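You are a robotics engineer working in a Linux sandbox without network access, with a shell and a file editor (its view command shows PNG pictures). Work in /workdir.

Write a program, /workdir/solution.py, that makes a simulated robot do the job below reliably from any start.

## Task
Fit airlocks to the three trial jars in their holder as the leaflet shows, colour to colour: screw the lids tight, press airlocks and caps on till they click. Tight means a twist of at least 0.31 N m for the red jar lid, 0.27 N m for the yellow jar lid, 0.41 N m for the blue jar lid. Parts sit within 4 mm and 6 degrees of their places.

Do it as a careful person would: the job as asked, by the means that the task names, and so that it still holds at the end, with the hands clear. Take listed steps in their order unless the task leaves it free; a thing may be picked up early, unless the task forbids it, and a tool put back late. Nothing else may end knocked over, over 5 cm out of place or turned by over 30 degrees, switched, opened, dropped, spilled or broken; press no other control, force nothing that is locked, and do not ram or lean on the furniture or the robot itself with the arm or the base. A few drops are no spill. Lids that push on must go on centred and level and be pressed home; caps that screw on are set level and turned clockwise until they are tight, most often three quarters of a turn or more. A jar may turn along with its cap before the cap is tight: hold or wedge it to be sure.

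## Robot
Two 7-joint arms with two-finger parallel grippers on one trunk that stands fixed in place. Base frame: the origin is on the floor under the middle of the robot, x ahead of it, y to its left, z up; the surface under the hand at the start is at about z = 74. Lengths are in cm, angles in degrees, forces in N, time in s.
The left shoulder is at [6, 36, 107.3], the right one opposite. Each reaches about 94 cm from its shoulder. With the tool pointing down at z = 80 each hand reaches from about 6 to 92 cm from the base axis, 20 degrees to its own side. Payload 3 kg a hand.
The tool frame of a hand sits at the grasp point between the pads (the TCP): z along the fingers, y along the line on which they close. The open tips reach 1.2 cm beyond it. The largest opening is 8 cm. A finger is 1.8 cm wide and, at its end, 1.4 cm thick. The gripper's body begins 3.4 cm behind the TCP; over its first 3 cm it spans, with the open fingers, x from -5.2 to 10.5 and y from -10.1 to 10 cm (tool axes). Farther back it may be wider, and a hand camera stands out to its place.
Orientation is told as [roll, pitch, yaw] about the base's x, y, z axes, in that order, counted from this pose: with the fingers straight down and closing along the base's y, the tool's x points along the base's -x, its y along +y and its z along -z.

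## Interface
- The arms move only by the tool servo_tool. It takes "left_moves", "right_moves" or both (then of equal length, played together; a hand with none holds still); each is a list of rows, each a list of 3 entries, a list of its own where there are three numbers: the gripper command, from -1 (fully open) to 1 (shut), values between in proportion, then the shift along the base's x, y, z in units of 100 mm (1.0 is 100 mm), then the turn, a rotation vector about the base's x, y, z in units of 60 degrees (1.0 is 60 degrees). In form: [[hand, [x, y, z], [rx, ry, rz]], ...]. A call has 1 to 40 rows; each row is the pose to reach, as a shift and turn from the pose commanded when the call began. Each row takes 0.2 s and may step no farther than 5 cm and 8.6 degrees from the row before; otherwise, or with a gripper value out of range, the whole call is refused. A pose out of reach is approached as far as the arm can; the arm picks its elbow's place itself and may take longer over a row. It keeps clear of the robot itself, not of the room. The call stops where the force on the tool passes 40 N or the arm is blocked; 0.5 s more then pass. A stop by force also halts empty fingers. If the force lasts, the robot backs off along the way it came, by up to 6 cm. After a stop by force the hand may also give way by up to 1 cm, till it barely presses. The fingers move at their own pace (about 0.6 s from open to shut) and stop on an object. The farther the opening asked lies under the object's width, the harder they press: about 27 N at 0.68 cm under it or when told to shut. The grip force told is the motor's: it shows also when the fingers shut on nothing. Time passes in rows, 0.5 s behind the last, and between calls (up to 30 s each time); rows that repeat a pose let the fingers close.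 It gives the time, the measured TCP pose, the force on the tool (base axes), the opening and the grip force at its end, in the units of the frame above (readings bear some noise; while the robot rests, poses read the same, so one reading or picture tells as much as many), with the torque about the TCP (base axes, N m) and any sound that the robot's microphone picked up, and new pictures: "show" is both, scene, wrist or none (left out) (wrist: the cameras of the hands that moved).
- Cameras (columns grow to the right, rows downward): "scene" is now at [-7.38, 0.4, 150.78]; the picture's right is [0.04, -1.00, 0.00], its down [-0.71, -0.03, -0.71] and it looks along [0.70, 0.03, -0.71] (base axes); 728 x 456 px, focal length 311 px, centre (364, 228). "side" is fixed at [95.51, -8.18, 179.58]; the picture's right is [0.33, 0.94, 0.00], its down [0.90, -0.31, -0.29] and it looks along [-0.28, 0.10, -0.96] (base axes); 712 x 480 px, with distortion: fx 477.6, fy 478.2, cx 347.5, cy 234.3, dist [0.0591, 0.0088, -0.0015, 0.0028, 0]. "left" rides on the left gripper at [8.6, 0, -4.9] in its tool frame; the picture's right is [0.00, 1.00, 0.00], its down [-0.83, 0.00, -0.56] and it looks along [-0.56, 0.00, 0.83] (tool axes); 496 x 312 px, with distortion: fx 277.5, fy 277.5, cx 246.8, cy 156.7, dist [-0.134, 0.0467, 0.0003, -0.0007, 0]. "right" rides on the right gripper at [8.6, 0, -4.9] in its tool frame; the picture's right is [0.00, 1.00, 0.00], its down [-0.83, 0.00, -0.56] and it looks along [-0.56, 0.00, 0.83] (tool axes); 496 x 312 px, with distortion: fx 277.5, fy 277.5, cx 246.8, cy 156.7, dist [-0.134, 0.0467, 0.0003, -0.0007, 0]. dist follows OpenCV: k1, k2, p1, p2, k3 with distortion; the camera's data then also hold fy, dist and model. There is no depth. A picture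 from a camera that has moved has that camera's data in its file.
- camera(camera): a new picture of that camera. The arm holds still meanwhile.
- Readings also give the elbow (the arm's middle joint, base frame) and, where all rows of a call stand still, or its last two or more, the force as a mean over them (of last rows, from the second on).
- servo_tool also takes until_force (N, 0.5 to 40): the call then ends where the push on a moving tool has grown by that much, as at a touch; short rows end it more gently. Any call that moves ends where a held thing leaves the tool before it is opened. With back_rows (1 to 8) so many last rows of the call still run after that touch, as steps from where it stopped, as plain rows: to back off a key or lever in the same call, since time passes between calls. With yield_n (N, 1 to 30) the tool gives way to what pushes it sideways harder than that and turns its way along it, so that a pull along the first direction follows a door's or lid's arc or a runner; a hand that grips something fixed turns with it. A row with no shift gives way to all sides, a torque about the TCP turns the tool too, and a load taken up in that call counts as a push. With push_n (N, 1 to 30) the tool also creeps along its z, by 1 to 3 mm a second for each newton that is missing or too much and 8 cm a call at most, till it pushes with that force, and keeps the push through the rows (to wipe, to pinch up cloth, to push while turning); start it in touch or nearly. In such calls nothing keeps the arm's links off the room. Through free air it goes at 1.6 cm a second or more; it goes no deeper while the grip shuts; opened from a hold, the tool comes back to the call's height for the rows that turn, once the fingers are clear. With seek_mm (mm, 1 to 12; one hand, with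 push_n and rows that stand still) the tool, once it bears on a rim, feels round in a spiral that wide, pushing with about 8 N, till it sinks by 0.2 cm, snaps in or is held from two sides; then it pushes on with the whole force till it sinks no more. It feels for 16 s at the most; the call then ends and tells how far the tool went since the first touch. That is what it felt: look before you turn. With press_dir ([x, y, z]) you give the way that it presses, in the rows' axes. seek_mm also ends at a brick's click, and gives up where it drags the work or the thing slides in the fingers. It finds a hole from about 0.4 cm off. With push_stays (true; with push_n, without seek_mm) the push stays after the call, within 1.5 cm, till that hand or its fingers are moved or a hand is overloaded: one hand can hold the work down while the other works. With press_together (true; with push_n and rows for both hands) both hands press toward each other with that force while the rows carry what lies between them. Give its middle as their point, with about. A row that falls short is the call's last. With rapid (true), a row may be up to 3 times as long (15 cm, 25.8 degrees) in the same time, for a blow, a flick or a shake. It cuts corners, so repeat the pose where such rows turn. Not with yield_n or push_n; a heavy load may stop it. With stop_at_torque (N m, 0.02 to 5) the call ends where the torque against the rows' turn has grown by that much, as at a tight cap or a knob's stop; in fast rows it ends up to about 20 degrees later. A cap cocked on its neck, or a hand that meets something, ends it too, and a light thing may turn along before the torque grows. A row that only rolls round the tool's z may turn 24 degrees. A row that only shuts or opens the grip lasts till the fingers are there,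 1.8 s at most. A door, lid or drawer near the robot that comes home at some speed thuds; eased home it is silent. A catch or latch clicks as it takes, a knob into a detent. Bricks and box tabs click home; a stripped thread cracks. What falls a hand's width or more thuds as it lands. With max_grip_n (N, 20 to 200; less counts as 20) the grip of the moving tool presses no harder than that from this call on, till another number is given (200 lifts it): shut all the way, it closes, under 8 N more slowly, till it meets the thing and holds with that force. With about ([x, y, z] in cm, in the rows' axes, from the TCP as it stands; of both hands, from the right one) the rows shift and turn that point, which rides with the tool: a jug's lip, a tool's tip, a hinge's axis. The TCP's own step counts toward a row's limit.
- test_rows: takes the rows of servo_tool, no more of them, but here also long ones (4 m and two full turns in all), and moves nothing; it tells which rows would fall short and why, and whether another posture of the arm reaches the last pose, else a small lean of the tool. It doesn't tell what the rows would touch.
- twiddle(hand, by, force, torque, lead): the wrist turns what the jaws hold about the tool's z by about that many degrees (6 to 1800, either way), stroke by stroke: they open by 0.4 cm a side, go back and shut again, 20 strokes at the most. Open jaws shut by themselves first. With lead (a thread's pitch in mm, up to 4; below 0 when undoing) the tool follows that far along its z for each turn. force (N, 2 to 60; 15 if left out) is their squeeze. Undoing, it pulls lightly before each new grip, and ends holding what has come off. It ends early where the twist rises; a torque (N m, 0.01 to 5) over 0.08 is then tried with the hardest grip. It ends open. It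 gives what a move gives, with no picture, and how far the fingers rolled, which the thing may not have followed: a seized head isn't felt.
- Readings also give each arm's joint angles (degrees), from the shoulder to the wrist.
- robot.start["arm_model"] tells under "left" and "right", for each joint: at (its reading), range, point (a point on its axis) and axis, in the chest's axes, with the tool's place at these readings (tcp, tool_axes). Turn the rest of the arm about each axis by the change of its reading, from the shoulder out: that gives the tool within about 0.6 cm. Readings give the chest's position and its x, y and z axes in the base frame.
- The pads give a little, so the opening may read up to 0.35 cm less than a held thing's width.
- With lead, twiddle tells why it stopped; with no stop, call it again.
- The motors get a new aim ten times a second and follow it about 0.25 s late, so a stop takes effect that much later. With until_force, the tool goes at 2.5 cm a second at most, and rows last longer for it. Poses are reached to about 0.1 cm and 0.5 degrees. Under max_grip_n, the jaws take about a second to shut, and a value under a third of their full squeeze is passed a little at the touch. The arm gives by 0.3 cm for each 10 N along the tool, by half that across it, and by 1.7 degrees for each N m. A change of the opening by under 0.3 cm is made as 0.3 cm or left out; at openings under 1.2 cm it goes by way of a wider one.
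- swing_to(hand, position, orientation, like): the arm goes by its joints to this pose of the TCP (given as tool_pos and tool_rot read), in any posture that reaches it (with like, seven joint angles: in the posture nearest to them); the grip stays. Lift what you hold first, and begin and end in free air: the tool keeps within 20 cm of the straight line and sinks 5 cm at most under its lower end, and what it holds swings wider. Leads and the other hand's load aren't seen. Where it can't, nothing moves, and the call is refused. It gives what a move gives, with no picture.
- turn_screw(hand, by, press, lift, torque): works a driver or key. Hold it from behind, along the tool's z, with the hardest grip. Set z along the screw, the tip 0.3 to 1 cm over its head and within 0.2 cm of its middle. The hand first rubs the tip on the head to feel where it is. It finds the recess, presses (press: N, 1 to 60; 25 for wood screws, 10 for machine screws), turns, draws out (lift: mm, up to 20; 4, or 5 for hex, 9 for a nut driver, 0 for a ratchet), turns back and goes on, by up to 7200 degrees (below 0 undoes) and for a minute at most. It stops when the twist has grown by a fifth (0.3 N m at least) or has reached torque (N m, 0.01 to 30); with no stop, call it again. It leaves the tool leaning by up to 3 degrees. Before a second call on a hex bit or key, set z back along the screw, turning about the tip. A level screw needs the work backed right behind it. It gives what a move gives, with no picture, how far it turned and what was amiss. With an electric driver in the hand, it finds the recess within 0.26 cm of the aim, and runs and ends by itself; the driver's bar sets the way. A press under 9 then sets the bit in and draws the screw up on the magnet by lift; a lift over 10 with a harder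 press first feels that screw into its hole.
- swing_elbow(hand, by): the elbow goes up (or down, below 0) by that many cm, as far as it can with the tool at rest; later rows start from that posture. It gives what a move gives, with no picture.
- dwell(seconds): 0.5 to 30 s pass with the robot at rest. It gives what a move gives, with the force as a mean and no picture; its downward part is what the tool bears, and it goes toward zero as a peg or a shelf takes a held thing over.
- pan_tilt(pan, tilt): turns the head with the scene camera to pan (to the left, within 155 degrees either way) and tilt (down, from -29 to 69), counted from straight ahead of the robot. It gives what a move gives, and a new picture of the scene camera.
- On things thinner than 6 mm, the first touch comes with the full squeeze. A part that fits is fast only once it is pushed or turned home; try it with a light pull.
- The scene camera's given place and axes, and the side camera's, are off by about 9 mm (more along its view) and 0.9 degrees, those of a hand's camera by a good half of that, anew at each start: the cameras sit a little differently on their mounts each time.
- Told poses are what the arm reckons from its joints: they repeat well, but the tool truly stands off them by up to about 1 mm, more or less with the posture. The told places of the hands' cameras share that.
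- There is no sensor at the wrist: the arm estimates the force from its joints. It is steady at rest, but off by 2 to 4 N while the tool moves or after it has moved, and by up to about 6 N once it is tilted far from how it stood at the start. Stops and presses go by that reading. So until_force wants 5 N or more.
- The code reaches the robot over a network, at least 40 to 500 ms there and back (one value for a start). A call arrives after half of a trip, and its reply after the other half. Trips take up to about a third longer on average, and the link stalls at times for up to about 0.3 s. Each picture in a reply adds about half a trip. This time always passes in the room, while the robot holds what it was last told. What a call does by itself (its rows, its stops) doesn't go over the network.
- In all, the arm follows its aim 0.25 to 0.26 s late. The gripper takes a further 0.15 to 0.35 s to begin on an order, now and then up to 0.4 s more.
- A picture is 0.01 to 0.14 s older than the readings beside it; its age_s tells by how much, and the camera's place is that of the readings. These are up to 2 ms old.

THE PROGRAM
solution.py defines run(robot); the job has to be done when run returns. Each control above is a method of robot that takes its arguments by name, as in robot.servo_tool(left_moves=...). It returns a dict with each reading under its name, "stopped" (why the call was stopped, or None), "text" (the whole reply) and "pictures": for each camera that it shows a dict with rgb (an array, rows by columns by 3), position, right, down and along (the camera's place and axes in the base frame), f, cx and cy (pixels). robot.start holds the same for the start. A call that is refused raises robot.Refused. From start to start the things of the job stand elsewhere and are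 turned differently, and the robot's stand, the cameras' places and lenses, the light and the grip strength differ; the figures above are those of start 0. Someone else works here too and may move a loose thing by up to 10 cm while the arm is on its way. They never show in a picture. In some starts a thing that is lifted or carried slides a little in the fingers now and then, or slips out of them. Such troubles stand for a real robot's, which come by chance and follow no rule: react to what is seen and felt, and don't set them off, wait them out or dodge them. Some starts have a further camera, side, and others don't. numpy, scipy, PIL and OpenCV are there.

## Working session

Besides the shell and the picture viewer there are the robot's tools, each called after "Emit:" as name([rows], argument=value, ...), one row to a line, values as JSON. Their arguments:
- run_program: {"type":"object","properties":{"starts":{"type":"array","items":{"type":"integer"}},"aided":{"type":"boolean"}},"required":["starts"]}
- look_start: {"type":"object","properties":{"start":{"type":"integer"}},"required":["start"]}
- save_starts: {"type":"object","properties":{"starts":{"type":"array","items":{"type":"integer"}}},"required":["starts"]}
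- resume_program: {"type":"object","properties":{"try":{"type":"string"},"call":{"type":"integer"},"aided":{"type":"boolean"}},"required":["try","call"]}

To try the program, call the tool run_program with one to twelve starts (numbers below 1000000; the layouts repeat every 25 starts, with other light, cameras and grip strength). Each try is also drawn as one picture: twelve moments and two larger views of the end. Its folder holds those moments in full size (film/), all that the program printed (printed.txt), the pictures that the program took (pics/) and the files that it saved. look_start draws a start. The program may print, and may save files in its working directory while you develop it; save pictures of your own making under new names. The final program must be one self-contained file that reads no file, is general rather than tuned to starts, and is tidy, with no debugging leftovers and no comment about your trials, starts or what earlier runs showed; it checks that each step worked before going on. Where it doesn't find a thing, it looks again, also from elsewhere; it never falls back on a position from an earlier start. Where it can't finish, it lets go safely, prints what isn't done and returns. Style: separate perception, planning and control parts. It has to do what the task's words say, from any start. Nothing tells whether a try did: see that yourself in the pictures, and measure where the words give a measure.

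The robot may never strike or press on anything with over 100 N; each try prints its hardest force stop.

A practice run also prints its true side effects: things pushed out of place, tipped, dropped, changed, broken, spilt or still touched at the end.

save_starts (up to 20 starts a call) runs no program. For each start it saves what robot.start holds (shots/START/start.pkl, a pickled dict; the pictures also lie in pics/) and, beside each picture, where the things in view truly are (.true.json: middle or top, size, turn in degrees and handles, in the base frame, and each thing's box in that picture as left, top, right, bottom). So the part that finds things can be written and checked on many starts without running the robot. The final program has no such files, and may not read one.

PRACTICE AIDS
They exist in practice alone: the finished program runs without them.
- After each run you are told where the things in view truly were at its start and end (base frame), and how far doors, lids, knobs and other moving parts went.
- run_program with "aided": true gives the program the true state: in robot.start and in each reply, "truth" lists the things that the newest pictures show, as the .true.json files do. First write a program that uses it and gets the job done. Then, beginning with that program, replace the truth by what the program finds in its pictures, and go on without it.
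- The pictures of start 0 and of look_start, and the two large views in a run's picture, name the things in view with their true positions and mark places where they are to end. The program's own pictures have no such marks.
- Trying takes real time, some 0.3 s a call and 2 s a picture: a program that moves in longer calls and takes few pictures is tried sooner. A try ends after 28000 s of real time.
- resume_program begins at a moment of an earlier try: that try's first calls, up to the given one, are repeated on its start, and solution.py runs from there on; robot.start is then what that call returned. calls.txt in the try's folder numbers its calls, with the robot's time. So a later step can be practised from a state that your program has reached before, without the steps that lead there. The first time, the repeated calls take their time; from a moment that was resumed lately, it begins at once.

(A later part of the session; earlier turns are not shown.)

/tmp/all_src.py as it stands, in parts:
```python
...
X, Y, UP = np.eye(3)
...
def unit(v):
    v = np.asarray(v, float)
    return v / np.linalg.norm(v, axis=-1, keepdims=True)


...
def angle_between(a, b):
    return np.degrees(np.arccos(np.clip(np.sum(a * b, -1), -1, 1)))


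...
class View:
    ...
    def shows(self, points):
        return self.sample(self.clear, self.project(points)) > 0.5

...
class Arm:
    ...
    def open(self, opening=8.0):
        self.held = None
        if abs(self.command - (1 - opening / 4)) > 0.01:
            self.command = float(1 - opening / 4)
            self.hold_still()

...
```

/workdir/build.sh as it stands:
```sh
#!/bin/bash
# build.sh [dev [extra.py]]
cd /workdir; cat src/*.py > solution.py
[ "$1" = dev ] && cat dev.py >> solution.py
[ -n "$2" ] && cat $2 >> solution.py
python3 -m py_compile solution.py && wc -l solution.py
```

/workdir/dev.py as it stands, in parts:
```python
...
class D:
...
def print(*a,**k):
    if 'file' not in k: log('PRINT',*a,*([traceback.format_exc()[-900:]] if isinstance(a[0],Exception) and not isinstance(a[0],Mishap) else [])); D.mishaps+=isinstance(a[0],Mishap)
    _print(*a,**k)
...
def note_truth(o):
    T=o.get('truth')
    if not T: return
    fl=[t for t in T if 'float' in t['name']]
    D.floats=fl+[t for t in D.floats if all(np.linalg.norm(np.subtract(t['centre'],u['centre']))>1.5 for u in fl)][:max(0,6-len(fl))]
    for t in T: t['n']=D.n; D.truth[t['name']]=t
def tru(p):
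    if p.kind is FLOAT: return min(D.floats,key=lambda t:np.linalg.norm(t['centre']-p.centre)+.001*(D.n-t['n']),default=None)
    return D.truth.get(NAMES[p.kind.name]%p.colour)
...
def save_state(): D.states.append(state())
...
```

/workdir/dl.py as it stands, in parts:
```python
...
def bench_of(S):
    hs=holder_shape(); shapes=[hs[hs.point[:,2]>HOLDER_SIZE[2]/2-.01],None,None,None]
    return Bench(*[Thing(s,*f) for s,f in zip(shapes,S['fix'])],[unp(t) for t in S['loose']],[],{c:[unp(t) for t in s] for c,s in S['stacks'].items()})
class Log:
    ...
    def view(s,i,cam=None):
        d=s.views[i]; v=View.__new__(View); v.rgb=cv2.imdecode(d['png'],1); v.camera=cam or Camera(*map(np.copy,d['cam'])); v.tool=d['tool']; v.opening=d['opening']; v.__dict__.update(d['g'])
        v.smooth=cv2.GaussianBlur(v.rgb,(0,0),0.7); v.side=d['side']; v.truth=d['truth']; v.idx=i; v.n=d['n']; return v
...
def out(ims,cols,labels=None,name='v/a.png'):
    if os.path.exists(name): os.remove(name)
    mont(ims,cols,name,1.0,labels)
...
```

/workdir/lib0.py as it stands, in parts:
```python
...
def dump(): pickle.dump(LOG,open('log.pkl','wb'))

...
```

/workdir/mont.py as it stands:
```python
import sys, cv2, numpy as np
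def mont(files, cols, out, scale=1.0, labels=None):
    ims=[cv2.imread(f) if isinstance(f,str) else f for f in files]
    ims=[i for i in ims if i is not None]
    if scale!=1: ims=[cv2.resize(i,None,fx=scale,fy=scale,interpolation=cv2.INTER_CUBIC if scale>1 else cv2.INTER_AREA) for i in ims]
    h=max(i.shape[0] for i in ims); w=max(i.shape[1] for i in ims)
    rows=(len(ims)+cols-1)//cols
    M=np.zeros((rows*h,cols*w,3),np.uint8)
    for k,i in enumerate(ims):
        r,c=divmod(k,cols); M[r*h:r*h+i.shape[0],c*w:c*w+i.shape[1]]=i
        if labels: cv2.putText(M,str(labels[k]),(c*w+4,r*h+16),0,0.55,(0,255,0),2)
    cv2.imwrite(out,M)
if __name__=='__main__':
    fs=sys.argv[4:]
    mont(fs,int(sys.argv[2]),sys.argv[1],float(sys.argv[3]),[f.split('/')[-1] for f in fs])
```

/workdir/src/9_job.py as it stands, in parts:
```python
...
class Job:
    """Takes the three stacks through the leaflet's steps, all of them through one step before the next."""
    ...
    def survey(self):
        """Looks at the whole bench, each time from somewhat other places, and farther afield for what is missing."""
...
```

```bash
cd /workdir && grep -n -i "yellow airlock\|PRINT\|fixtures" runs/029_start236/dev.txt | cut -c1-200 | head -30; cat t49.py
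```

```text
2:[40 76s w144] fixtures [(0.71, array([ 4.98,  0.01, -2.3 ])), (0.83, array([ 13.96, -24.92,  -0.6 ])), (0.63, array([27.93, -2.1 , 10.25]))]
179:[385 821s w1454] PRINT no airlock for the yellow stack is found and in reach
183:[427 896s w1568]  review yellow airlock r0.26 at [58.59 -4.2  89.07] t103.0
198:[488 1078s w1816] PRINT no airlock for the yellow stack is found and in reach
202:[527 1165s w1918]  review yellow airlock r0.28 at [58.55 -2.18 89.32] t93.1
216:[588 1347s w2164] PRINT no airlock for the yellow stack is found and in reach
220:[626 1442s w2276]  review yellow airlock r0.20 at [59.99 -3.88 89.6 ] t0.1
235:[687 1621s w2518] PRINT no airlock for the yellow stack is found and in reach
239:[726 1714s w2628]  review yellow airlock r0.25 at [58.7  -4.19 88.98] t101.2
254:[787 1912s w2889] PRINT no airlock for the yellow stack is found and in reach
258:[826 2008s w3001]  review yellow airlock r0.26 at [59.8  -3.59 90.  ] t17.1
317:[965 2417s w3624] PRINT red stack: done
318:[965 2417s w3624] PRINT yellow stack: not done: airlock, float, cap
319:[965 2417s w3624] PRINT blue stack: done
from dl import *
start=pickle.load(open('shots/0/start.pkl','rb')); K=Kinematics(start,'right')
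L=Log('020_start11'); B=bench_of(L.states[0]); part=Part.at(AIRLOCK,'yellow',[93.95,-23.55,75.95],[.926,.377,0])
sheet=B.leaflet
def sd(P):
    l=sheet.local(P); return np.maximum(l[...,0]-.5,-l[...,1]-21)
def clear(P):
    d=sd(P)
    under=sheet.local(P)[...,0]>0
    d=np.minimum(d,np.where(under&(P[...,0]<98.5),-17.8-P[...,1],9))
    d=np.minimum(d,102.6-P[...,0]); 
    d=np.minimum(d,P[...,2]-74-.3*((P[...,1]>-27.3)&(P[...,0]<98.3)))
    d=np.minimum(d,box_distance(B.mat,MAT_SIZE,P)); d=np.minimum(d,box_distance(B.rack,RACK_SIZE,P))
    return d.min(-1)
PP=surface(PALM,1.0); F0=spun(part,360)[0]
def make(fam,p):
    roll,slant,skew,h,short,side=p
    side=1 if side>0 else -1
    if fam=='len':
        g=lengthwise(.85+.25*abs(skew)/30,short,6.1+.4*abs(skew)/30,skew,0,side,0); g=replace(g,rot=g.rot@turn(Y,h)@turn(X,slant)); op=8
    else:
        g=across(AIRLOCK,h,slant,side,short)
        if fam=='stem': g=replace(g,width=.9)
        g=replace(g,rot=g.rot@turn(UP,skew)); op=7 if fam=='across' else 3
    F=F0@turn(UP,roll); return part.centre+F@g.offset,F@g.rot,op
lim={'len':[(-90,90),(-25,25),(-38,38),(-50,50),(.5,1.8),(-1,1)],'across':[(-90,90),(60,175),(-80,0),(-1.5,3.6),(0,.9),(-1,1)],'stem':[(-90,90),(60,180),(-90,0),(-4.0,-3.2),(0,.6),(-1,1)]}
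rng=np.random.default_rng(0)
for fam,l in lim.items():
    lo,hi=np.array(l).T
    def score(X):
        M=[make(fam,p) for p in X]; P,R,O=map(np.array,zip(*M))
        c=np.minimum(clear(placed(PP,P,R)),clear(placed(finger_points(O),P,R))+.15)
        c=np.minimum(c,part.distance(placed(PP,P,R)).min(1))
        q,st=K.solve(P,R); miss=np.linalg.norm(K.forward(q)[0]-P,axis=1)
        head=P-21*R[:,:,2]; far=np.linalg.norm((head-[6,-36,107.3]),axis=1)
        return np.where(np.isfinite(st),c,np.minimum(c,0)-1-np.maximum(far-80,0)),P,R
    X_=rng.uniform(lo,hi,(2500,6))
    for it in range(13):
        s,P,R=score(X_); k=np.argsort(-s)[:30]; el=X_[k]
        if it==12:
            for j in k[:3]: print(fam,round(s[j],2),'true skew',round(np.degrees(np.arcsin(abs(R[j][:,1]@part.axis)))),'sheet',round(sd(PP@R[j].T+P[j]).min(),2),'low',round((PP@R[j].T+P[j])[:,2].min(),2),'q',np.degrees(K.solve(P[j],R[j])[0][0]).round(),X_[j].round(1),P[j],R[j][:,2],R[j][:,1])
        X_=np.vstack([el,np.clip(np.repeat(el,10,0)+rng.normal(0,1,(300,6))*(hi-lo)*.15*.78**it,lo,hi)])
```

```bash
cd /workdir && export OMP_NUM_THREADS=1 OPENBLAS_NUM_THREADS=1 && cat > t64.py <<'E'
from dl import *
L=Log('029_start236')
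P=np.array([94,-23.5,76.])
B=bench_of(L.states[0]); print(B.leaflet.centre,B.leaflet.rot, B.holder.centre)
ims=[];lab=[]
c=[]
for i in range(len(L.views)):
    d=L.views[i]
    v=L.view(i)
    if v.shows(P[None])[0]:
        ray=unit(P-v.position); c.append((ray[1],i,np.linalg.norm(P-v.position),v.position))
c.sort(reverse=True,key=lambda t:t[0])
for t in c[:8]: print(t)
seen=[]
for t in c:
    if all(np.linalg.norm(t[3]-s)>4 for s in seen):
        seen.append(t[3]); v=L.view(t[1]); ims.append(v.rgb[:,:,::-1].copy()); lab.append(str(t[1]))
    if len(ims)==5: break
ims.append(cv2.resize(cv2.imread('shots/11/pics/000_side.png'),(496,334))[:312])
out(ims,2,lab+['side'])
E
python t64.py
```

```text
[86.95 -6.06 87.05] [[ 0.87  0.01  0.49]
 [-0.01  1.   -0.01]
 [-0.49  0.    0.87]] [59.02 -3.96 76.8 ]
(np.float64(0.7612536407870553), 160, np.float64(40.560873640435624), array([ 80.45, -54.38,  98.54]))
(np.float64(0.760898028396437), 202, np.float64(40.52785734469868), array([ 80.49, -54.34,  98.56]))
(np.float64(0.7608653295147738), 244, np.float64(40.52726526276991), array([ 80.54, -54.34,  98.59]))
(np.float64(0.7604665072875725), 286, np.float64(40.56358193458978), array([ 80.47, -54.35,  98.6 ]))
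(np.float64(0.760164370251186), 40, np.float64(40.60501072617005), array([ 80.41, -54.37,  98.61]))
(np.float64(0.7598528674815274), 118, np.float64(40.55734506790246), array([ 80.51, -54.32,  98.65]))
(np.float64(0.645843032329922), 93, np.float64(42.472399084861664), array([ 72.62, -50.93, 100.38]))
(np.float64(0.6446710747675247), 219, np.float64(42.51660884997427), array([ 72.55, -50.91, 100.42]))
```

View /workdir/v/a.png

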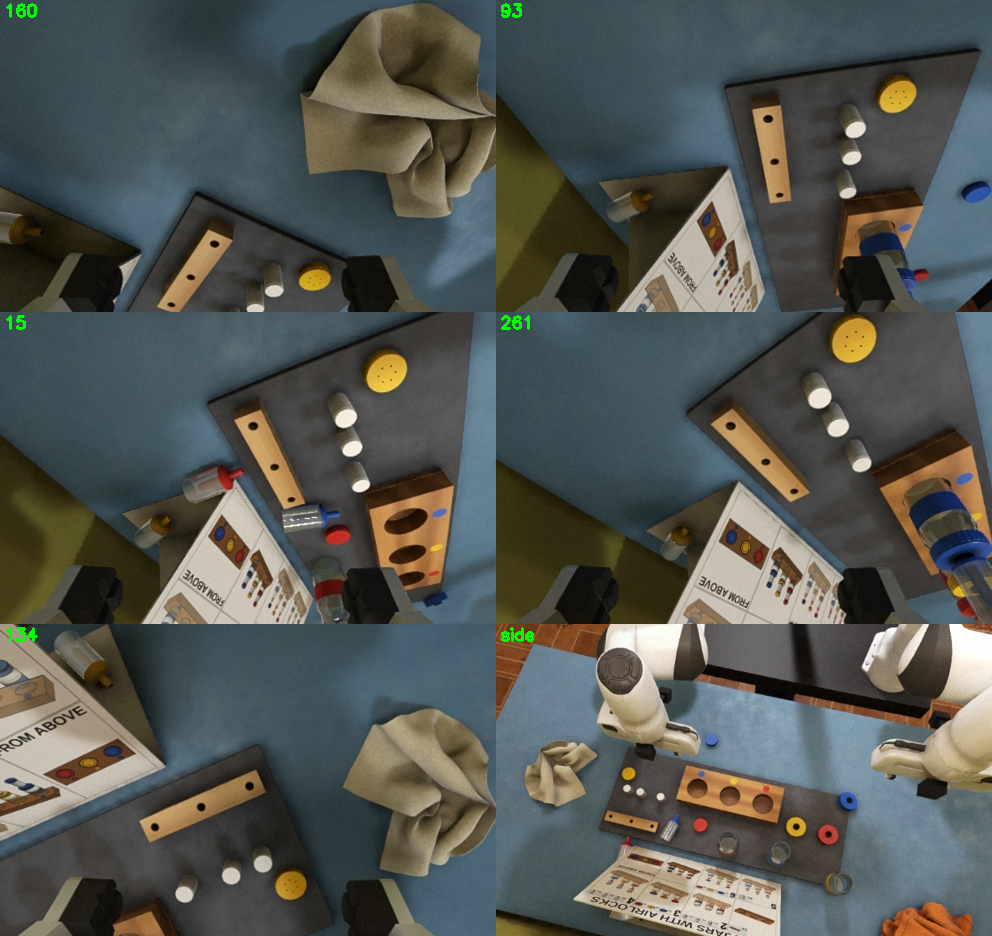

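```bash
cd /workdir && sed -n 60,140p dev.py | cut -c1-260
```

```text
wrap('see_resting',lambda r,c,p,v:(rec('rest',p,r,v),log(f' rest v{v.idx}',desc(r),'moved',r.centre-p.centre,f'{angle_between(r.axis,p.axis):.0f}')))
wrap('see_held',lambda r,c,p,v:(rec('held',p,r,v),log(f' held v{v.idx}',desc(r.in_world(*v.tool)),'moved',r.centre-p.centre,f'{angle_between(r.axis,p.axis):.1f} w{v.opening}')))
wrap('see_fitted',lambda r,c,p,V:(rec('fitted',p,r,V[0]),log(f' fitted v{V[0].idx}+{len(V)-1}',desc(r),'moved',r.centre-p.centre)) if V else 0)
def _ho(r,c,p,v,end):
    if r is not None:
        P=p.world(circles([(end*FLOAT.half,x) for x in(.2,.45,.7)],16)); g=np.log(v.sample(v.smooth,v.project(P[v.shows(P)])).mean(1)+.02)
        log(f' hollow v{v.idx} end{end} {r:.2f} std {g.std():.2f} d{np.linalg.norm(v.position-p.centre):.0f}')
wrap('hollowness',_ho)
def _bf(r,c,trials,V):
    f=sys._getframe(2); n=f.f_code.co_name
    if n=='follow_base':
        st=f.f_locals['stack']; t=[t for t in(tru(p) for p in st[:3]) if t and t['n']==D.n] if st else [D.truth.get('jar holder')]
        log(f' base v{V[0].idx} {f.f_locals["colour"]}/{len(st)} r{r.rating:.2f}',r.centre[:2],'moved',(r.centre-trials[0][0].centre)[:2],*([f'ERR{(r.centre-t[-1]["centre"])[:2]}'] if t and t[-1] else []))
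    if n=='review_stack': log(' review',desc(r))
wrap('best_fit',_bf)
wrap('find_parts',lambda r,c,B,V,W,area:log(f'find_parts {c:.0f}s v{V[0].idx}..{V[-1].idx} {len(r)}/{len(W)}',*['\n      '+desc(p) for p in r]))
wrap('calibrate',lambda r,c,h,V:log(f'calibrate {len(V)} views r{h.rating:.2f}',h.centre,D.truth.get('jar holder',{}).get('centre')))
wrap('find_fixtures',lambda r,c,V,h:log('fixtures',r and [(round(t.rating,2),h.local(t.centre)) for t in(r.mat,r.rack,r.leaflet)]))
def _plan(r,c,job,kind,colours):
    save_state()
    if r:
        p,s,col=r; log(f'PLAN {c:.1f}s {p} -> {col} {s.side} cost {s.cost:.2f} open {s.opening:.1f} w{s.grasp.width:.1f} off {s.grasp.offset} slant {angle_between(s.grasp.rot[:,2],-UP):.0f} lean {angle_between(s.rot[:,2],-UP):.0f}')
    else: log(f'PLAN {c:.1f}s none')
wrap('plan',_plan,Job)
wrap('plan_way',lambda r,c,*a:log(f' way {c:.1f}s free {r[1]:.1f} n{0 if r[0] is None else len(r[0])-1}') if r[1]<2.5 or c>.7 or len(r[0])>2 else 0)
wrap('feel',lambda r,c,arm,pos,force,*a:log(f'  feel {force} short {r:.2f}',arm.position,'F',arm.read('wrist_force'),arm.held and desc(arm.load)),Arm)
wrap('shut',lambda r,c,arm,w:log(f'  shut {arm.width:.2f}/{w:.2f} F{arm.read("grip_force")}'),Arm)
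wrap('roll',lambda r,c,arm,d,**k:log(f'  roll {d}',arm.position,'q7',arm.read('joint angles')[6],arm.read('moment'),*[(n,t['centre'][2],t['yaw']) for n,t in D.truth.items() if t['n']==D.n and ('jar' in n) and np.linalg.norm((t['centre']-arm.position)[:2])<2]) 
def _mv(r,c,arm,*a,**k):
    if np.linalg.norm(arm.position-a[0])>.4: log('  MOVE off',arm.position-a[0],sys._getframe(2).f_code.co_name,arm.read('wrist_force'))
    if sys._getframe(2).f_code.co_name=='twist_tight':
        R=arm.link.reading; log('  tw',R['left_moment'][2],R['right_moment'][2],R['left_wrist_force'],*[t['yaw'] for n,t in sorted(D.truth.items()) if t['n']==D.n and 'jar' in n and 'holder' not in n and np.linalg.norm((t['centre']-arm.position)[:2])<2])
wrap('move',_mv,Arm)
def state():
    J=D.job; B=J.bench
    return dict(n=D.n,fix=[(t.centre,t.rot) for t in(B.holder,B.mat,B.rack,B.leaflet)],loose=[pp(p) for p in B.loose],stacks={c:[pp(p) for p in s] for c,s in B.stacks.items()},
                tight=[p.colour for p in J.tight],cams={s:(a.camera.offset,a.camera.cast) for s,a in J.cell.arms.items()},reading={k:v for k,v in J.cell.link.reading.items() if k not in('pictures','text','truth')},
                commands={s:a.command for s,a in J.cell.arms.items()})
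D.states=[]
def save_state(): D.states.append(state())
_tighten=tighten
def tighten(cell,colour): save_state(); log('TIGHTEN',colour); _tighten(cell,colour)
KINDS={k.name:k for k in SEATS}
def unp(t): k=KINDS[t[0]]; return Part(k.shape(t[1]),t[2].copy(),t[3].copy(),t[4],k,t[1])
def bench_of(S):
    hs=holder_shape(); shapes=[hs[hs.point[:,2]>HOLDER_SIZE[2]/2-.01],None,None,None]
    return Bench(*[Thing(s,*f) for s,f in zip(shapes,S['fix'])],[unp(t) for t in S['loose']],[],{c:[unp(t) for t in s] for c,s in S['stacks'].items()})
RESUME=None
def run(robot):
    note_truth(robot.start)
    if RESUME:
        S=pickle.loads(RESUME); robot.start.update({**S['reading'],**robot.start}) ; D.n=S['n']
    job=D.job=Job(robot)
    if RESUME:
        job.cell.bench=B=bench_of(S); job.tight={B.stacks[c][1] for c in S['tight']}; job.surveys=1; sv=job.survey
        for s,a in job.cell.arms.items(): a.camera.offset,a.camera.cast=S['cams'][s]; a.command=S['commands'][s]
        job.survey=lambda:setattr(job,'survey',sv)
    try: job.work()
    except Enough: print('DEV CAP',[job.step_of(c) for c in COLOURS])
    except Exception: print(traceback.format_exc()[-1500:])
    finally:
        try:
            with suppress(Enough): job.finish()
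        finally:
            pickle.dump(dict(views=D.views,recs=D.recs,states=D.states),open('log.pkl','wb')); log("END cpu",round(time.process_time()-D.c0),"MB",__import__("resource").getrusage(0).ru_maxrss//1024)
```

```bash
cd /workdir && cat > percept.py <<'E'
def run(robot):
    note_truth(robot.start)
    job=D.job=Job(robot)
    try:
        job.survey(); save_state(); B=job.bench; out=[]
        for p in B.loose:
            t=tru(p); e=np.linalg.norm(p.centre-t['centre']) if t else 9
            dt=abs(angle_between(p.axis,UP)-t['tilt']) if t else 0
            if e>.35 or p.doubtful or dt>8: out.append(f'{p} r{p.rating:.2f} err {e:.2f} dtilt {dt:.0f}')
        print('found',len(B.loose),'views',len(D.views),'ghosts',[(str(g),g.centre.round().tolist()) for g in B.ghosts],'fix',[round(t.rating,2) for t in (B.holder,B.mat,B.rack,B.leaflet)],out)
    except Exception: print(traceback.format_exc()[-1500:])
    finally: pickle.dump(dict(views=D.views,recs=D.recs,states=D.states),open('log.pkl','wb'))
E
./build.sh dev percept.py; df -h /workdir | tail -1
```

```text
2290 solution.py
/dev/vda        252G  6.7G   75G   9% /
```

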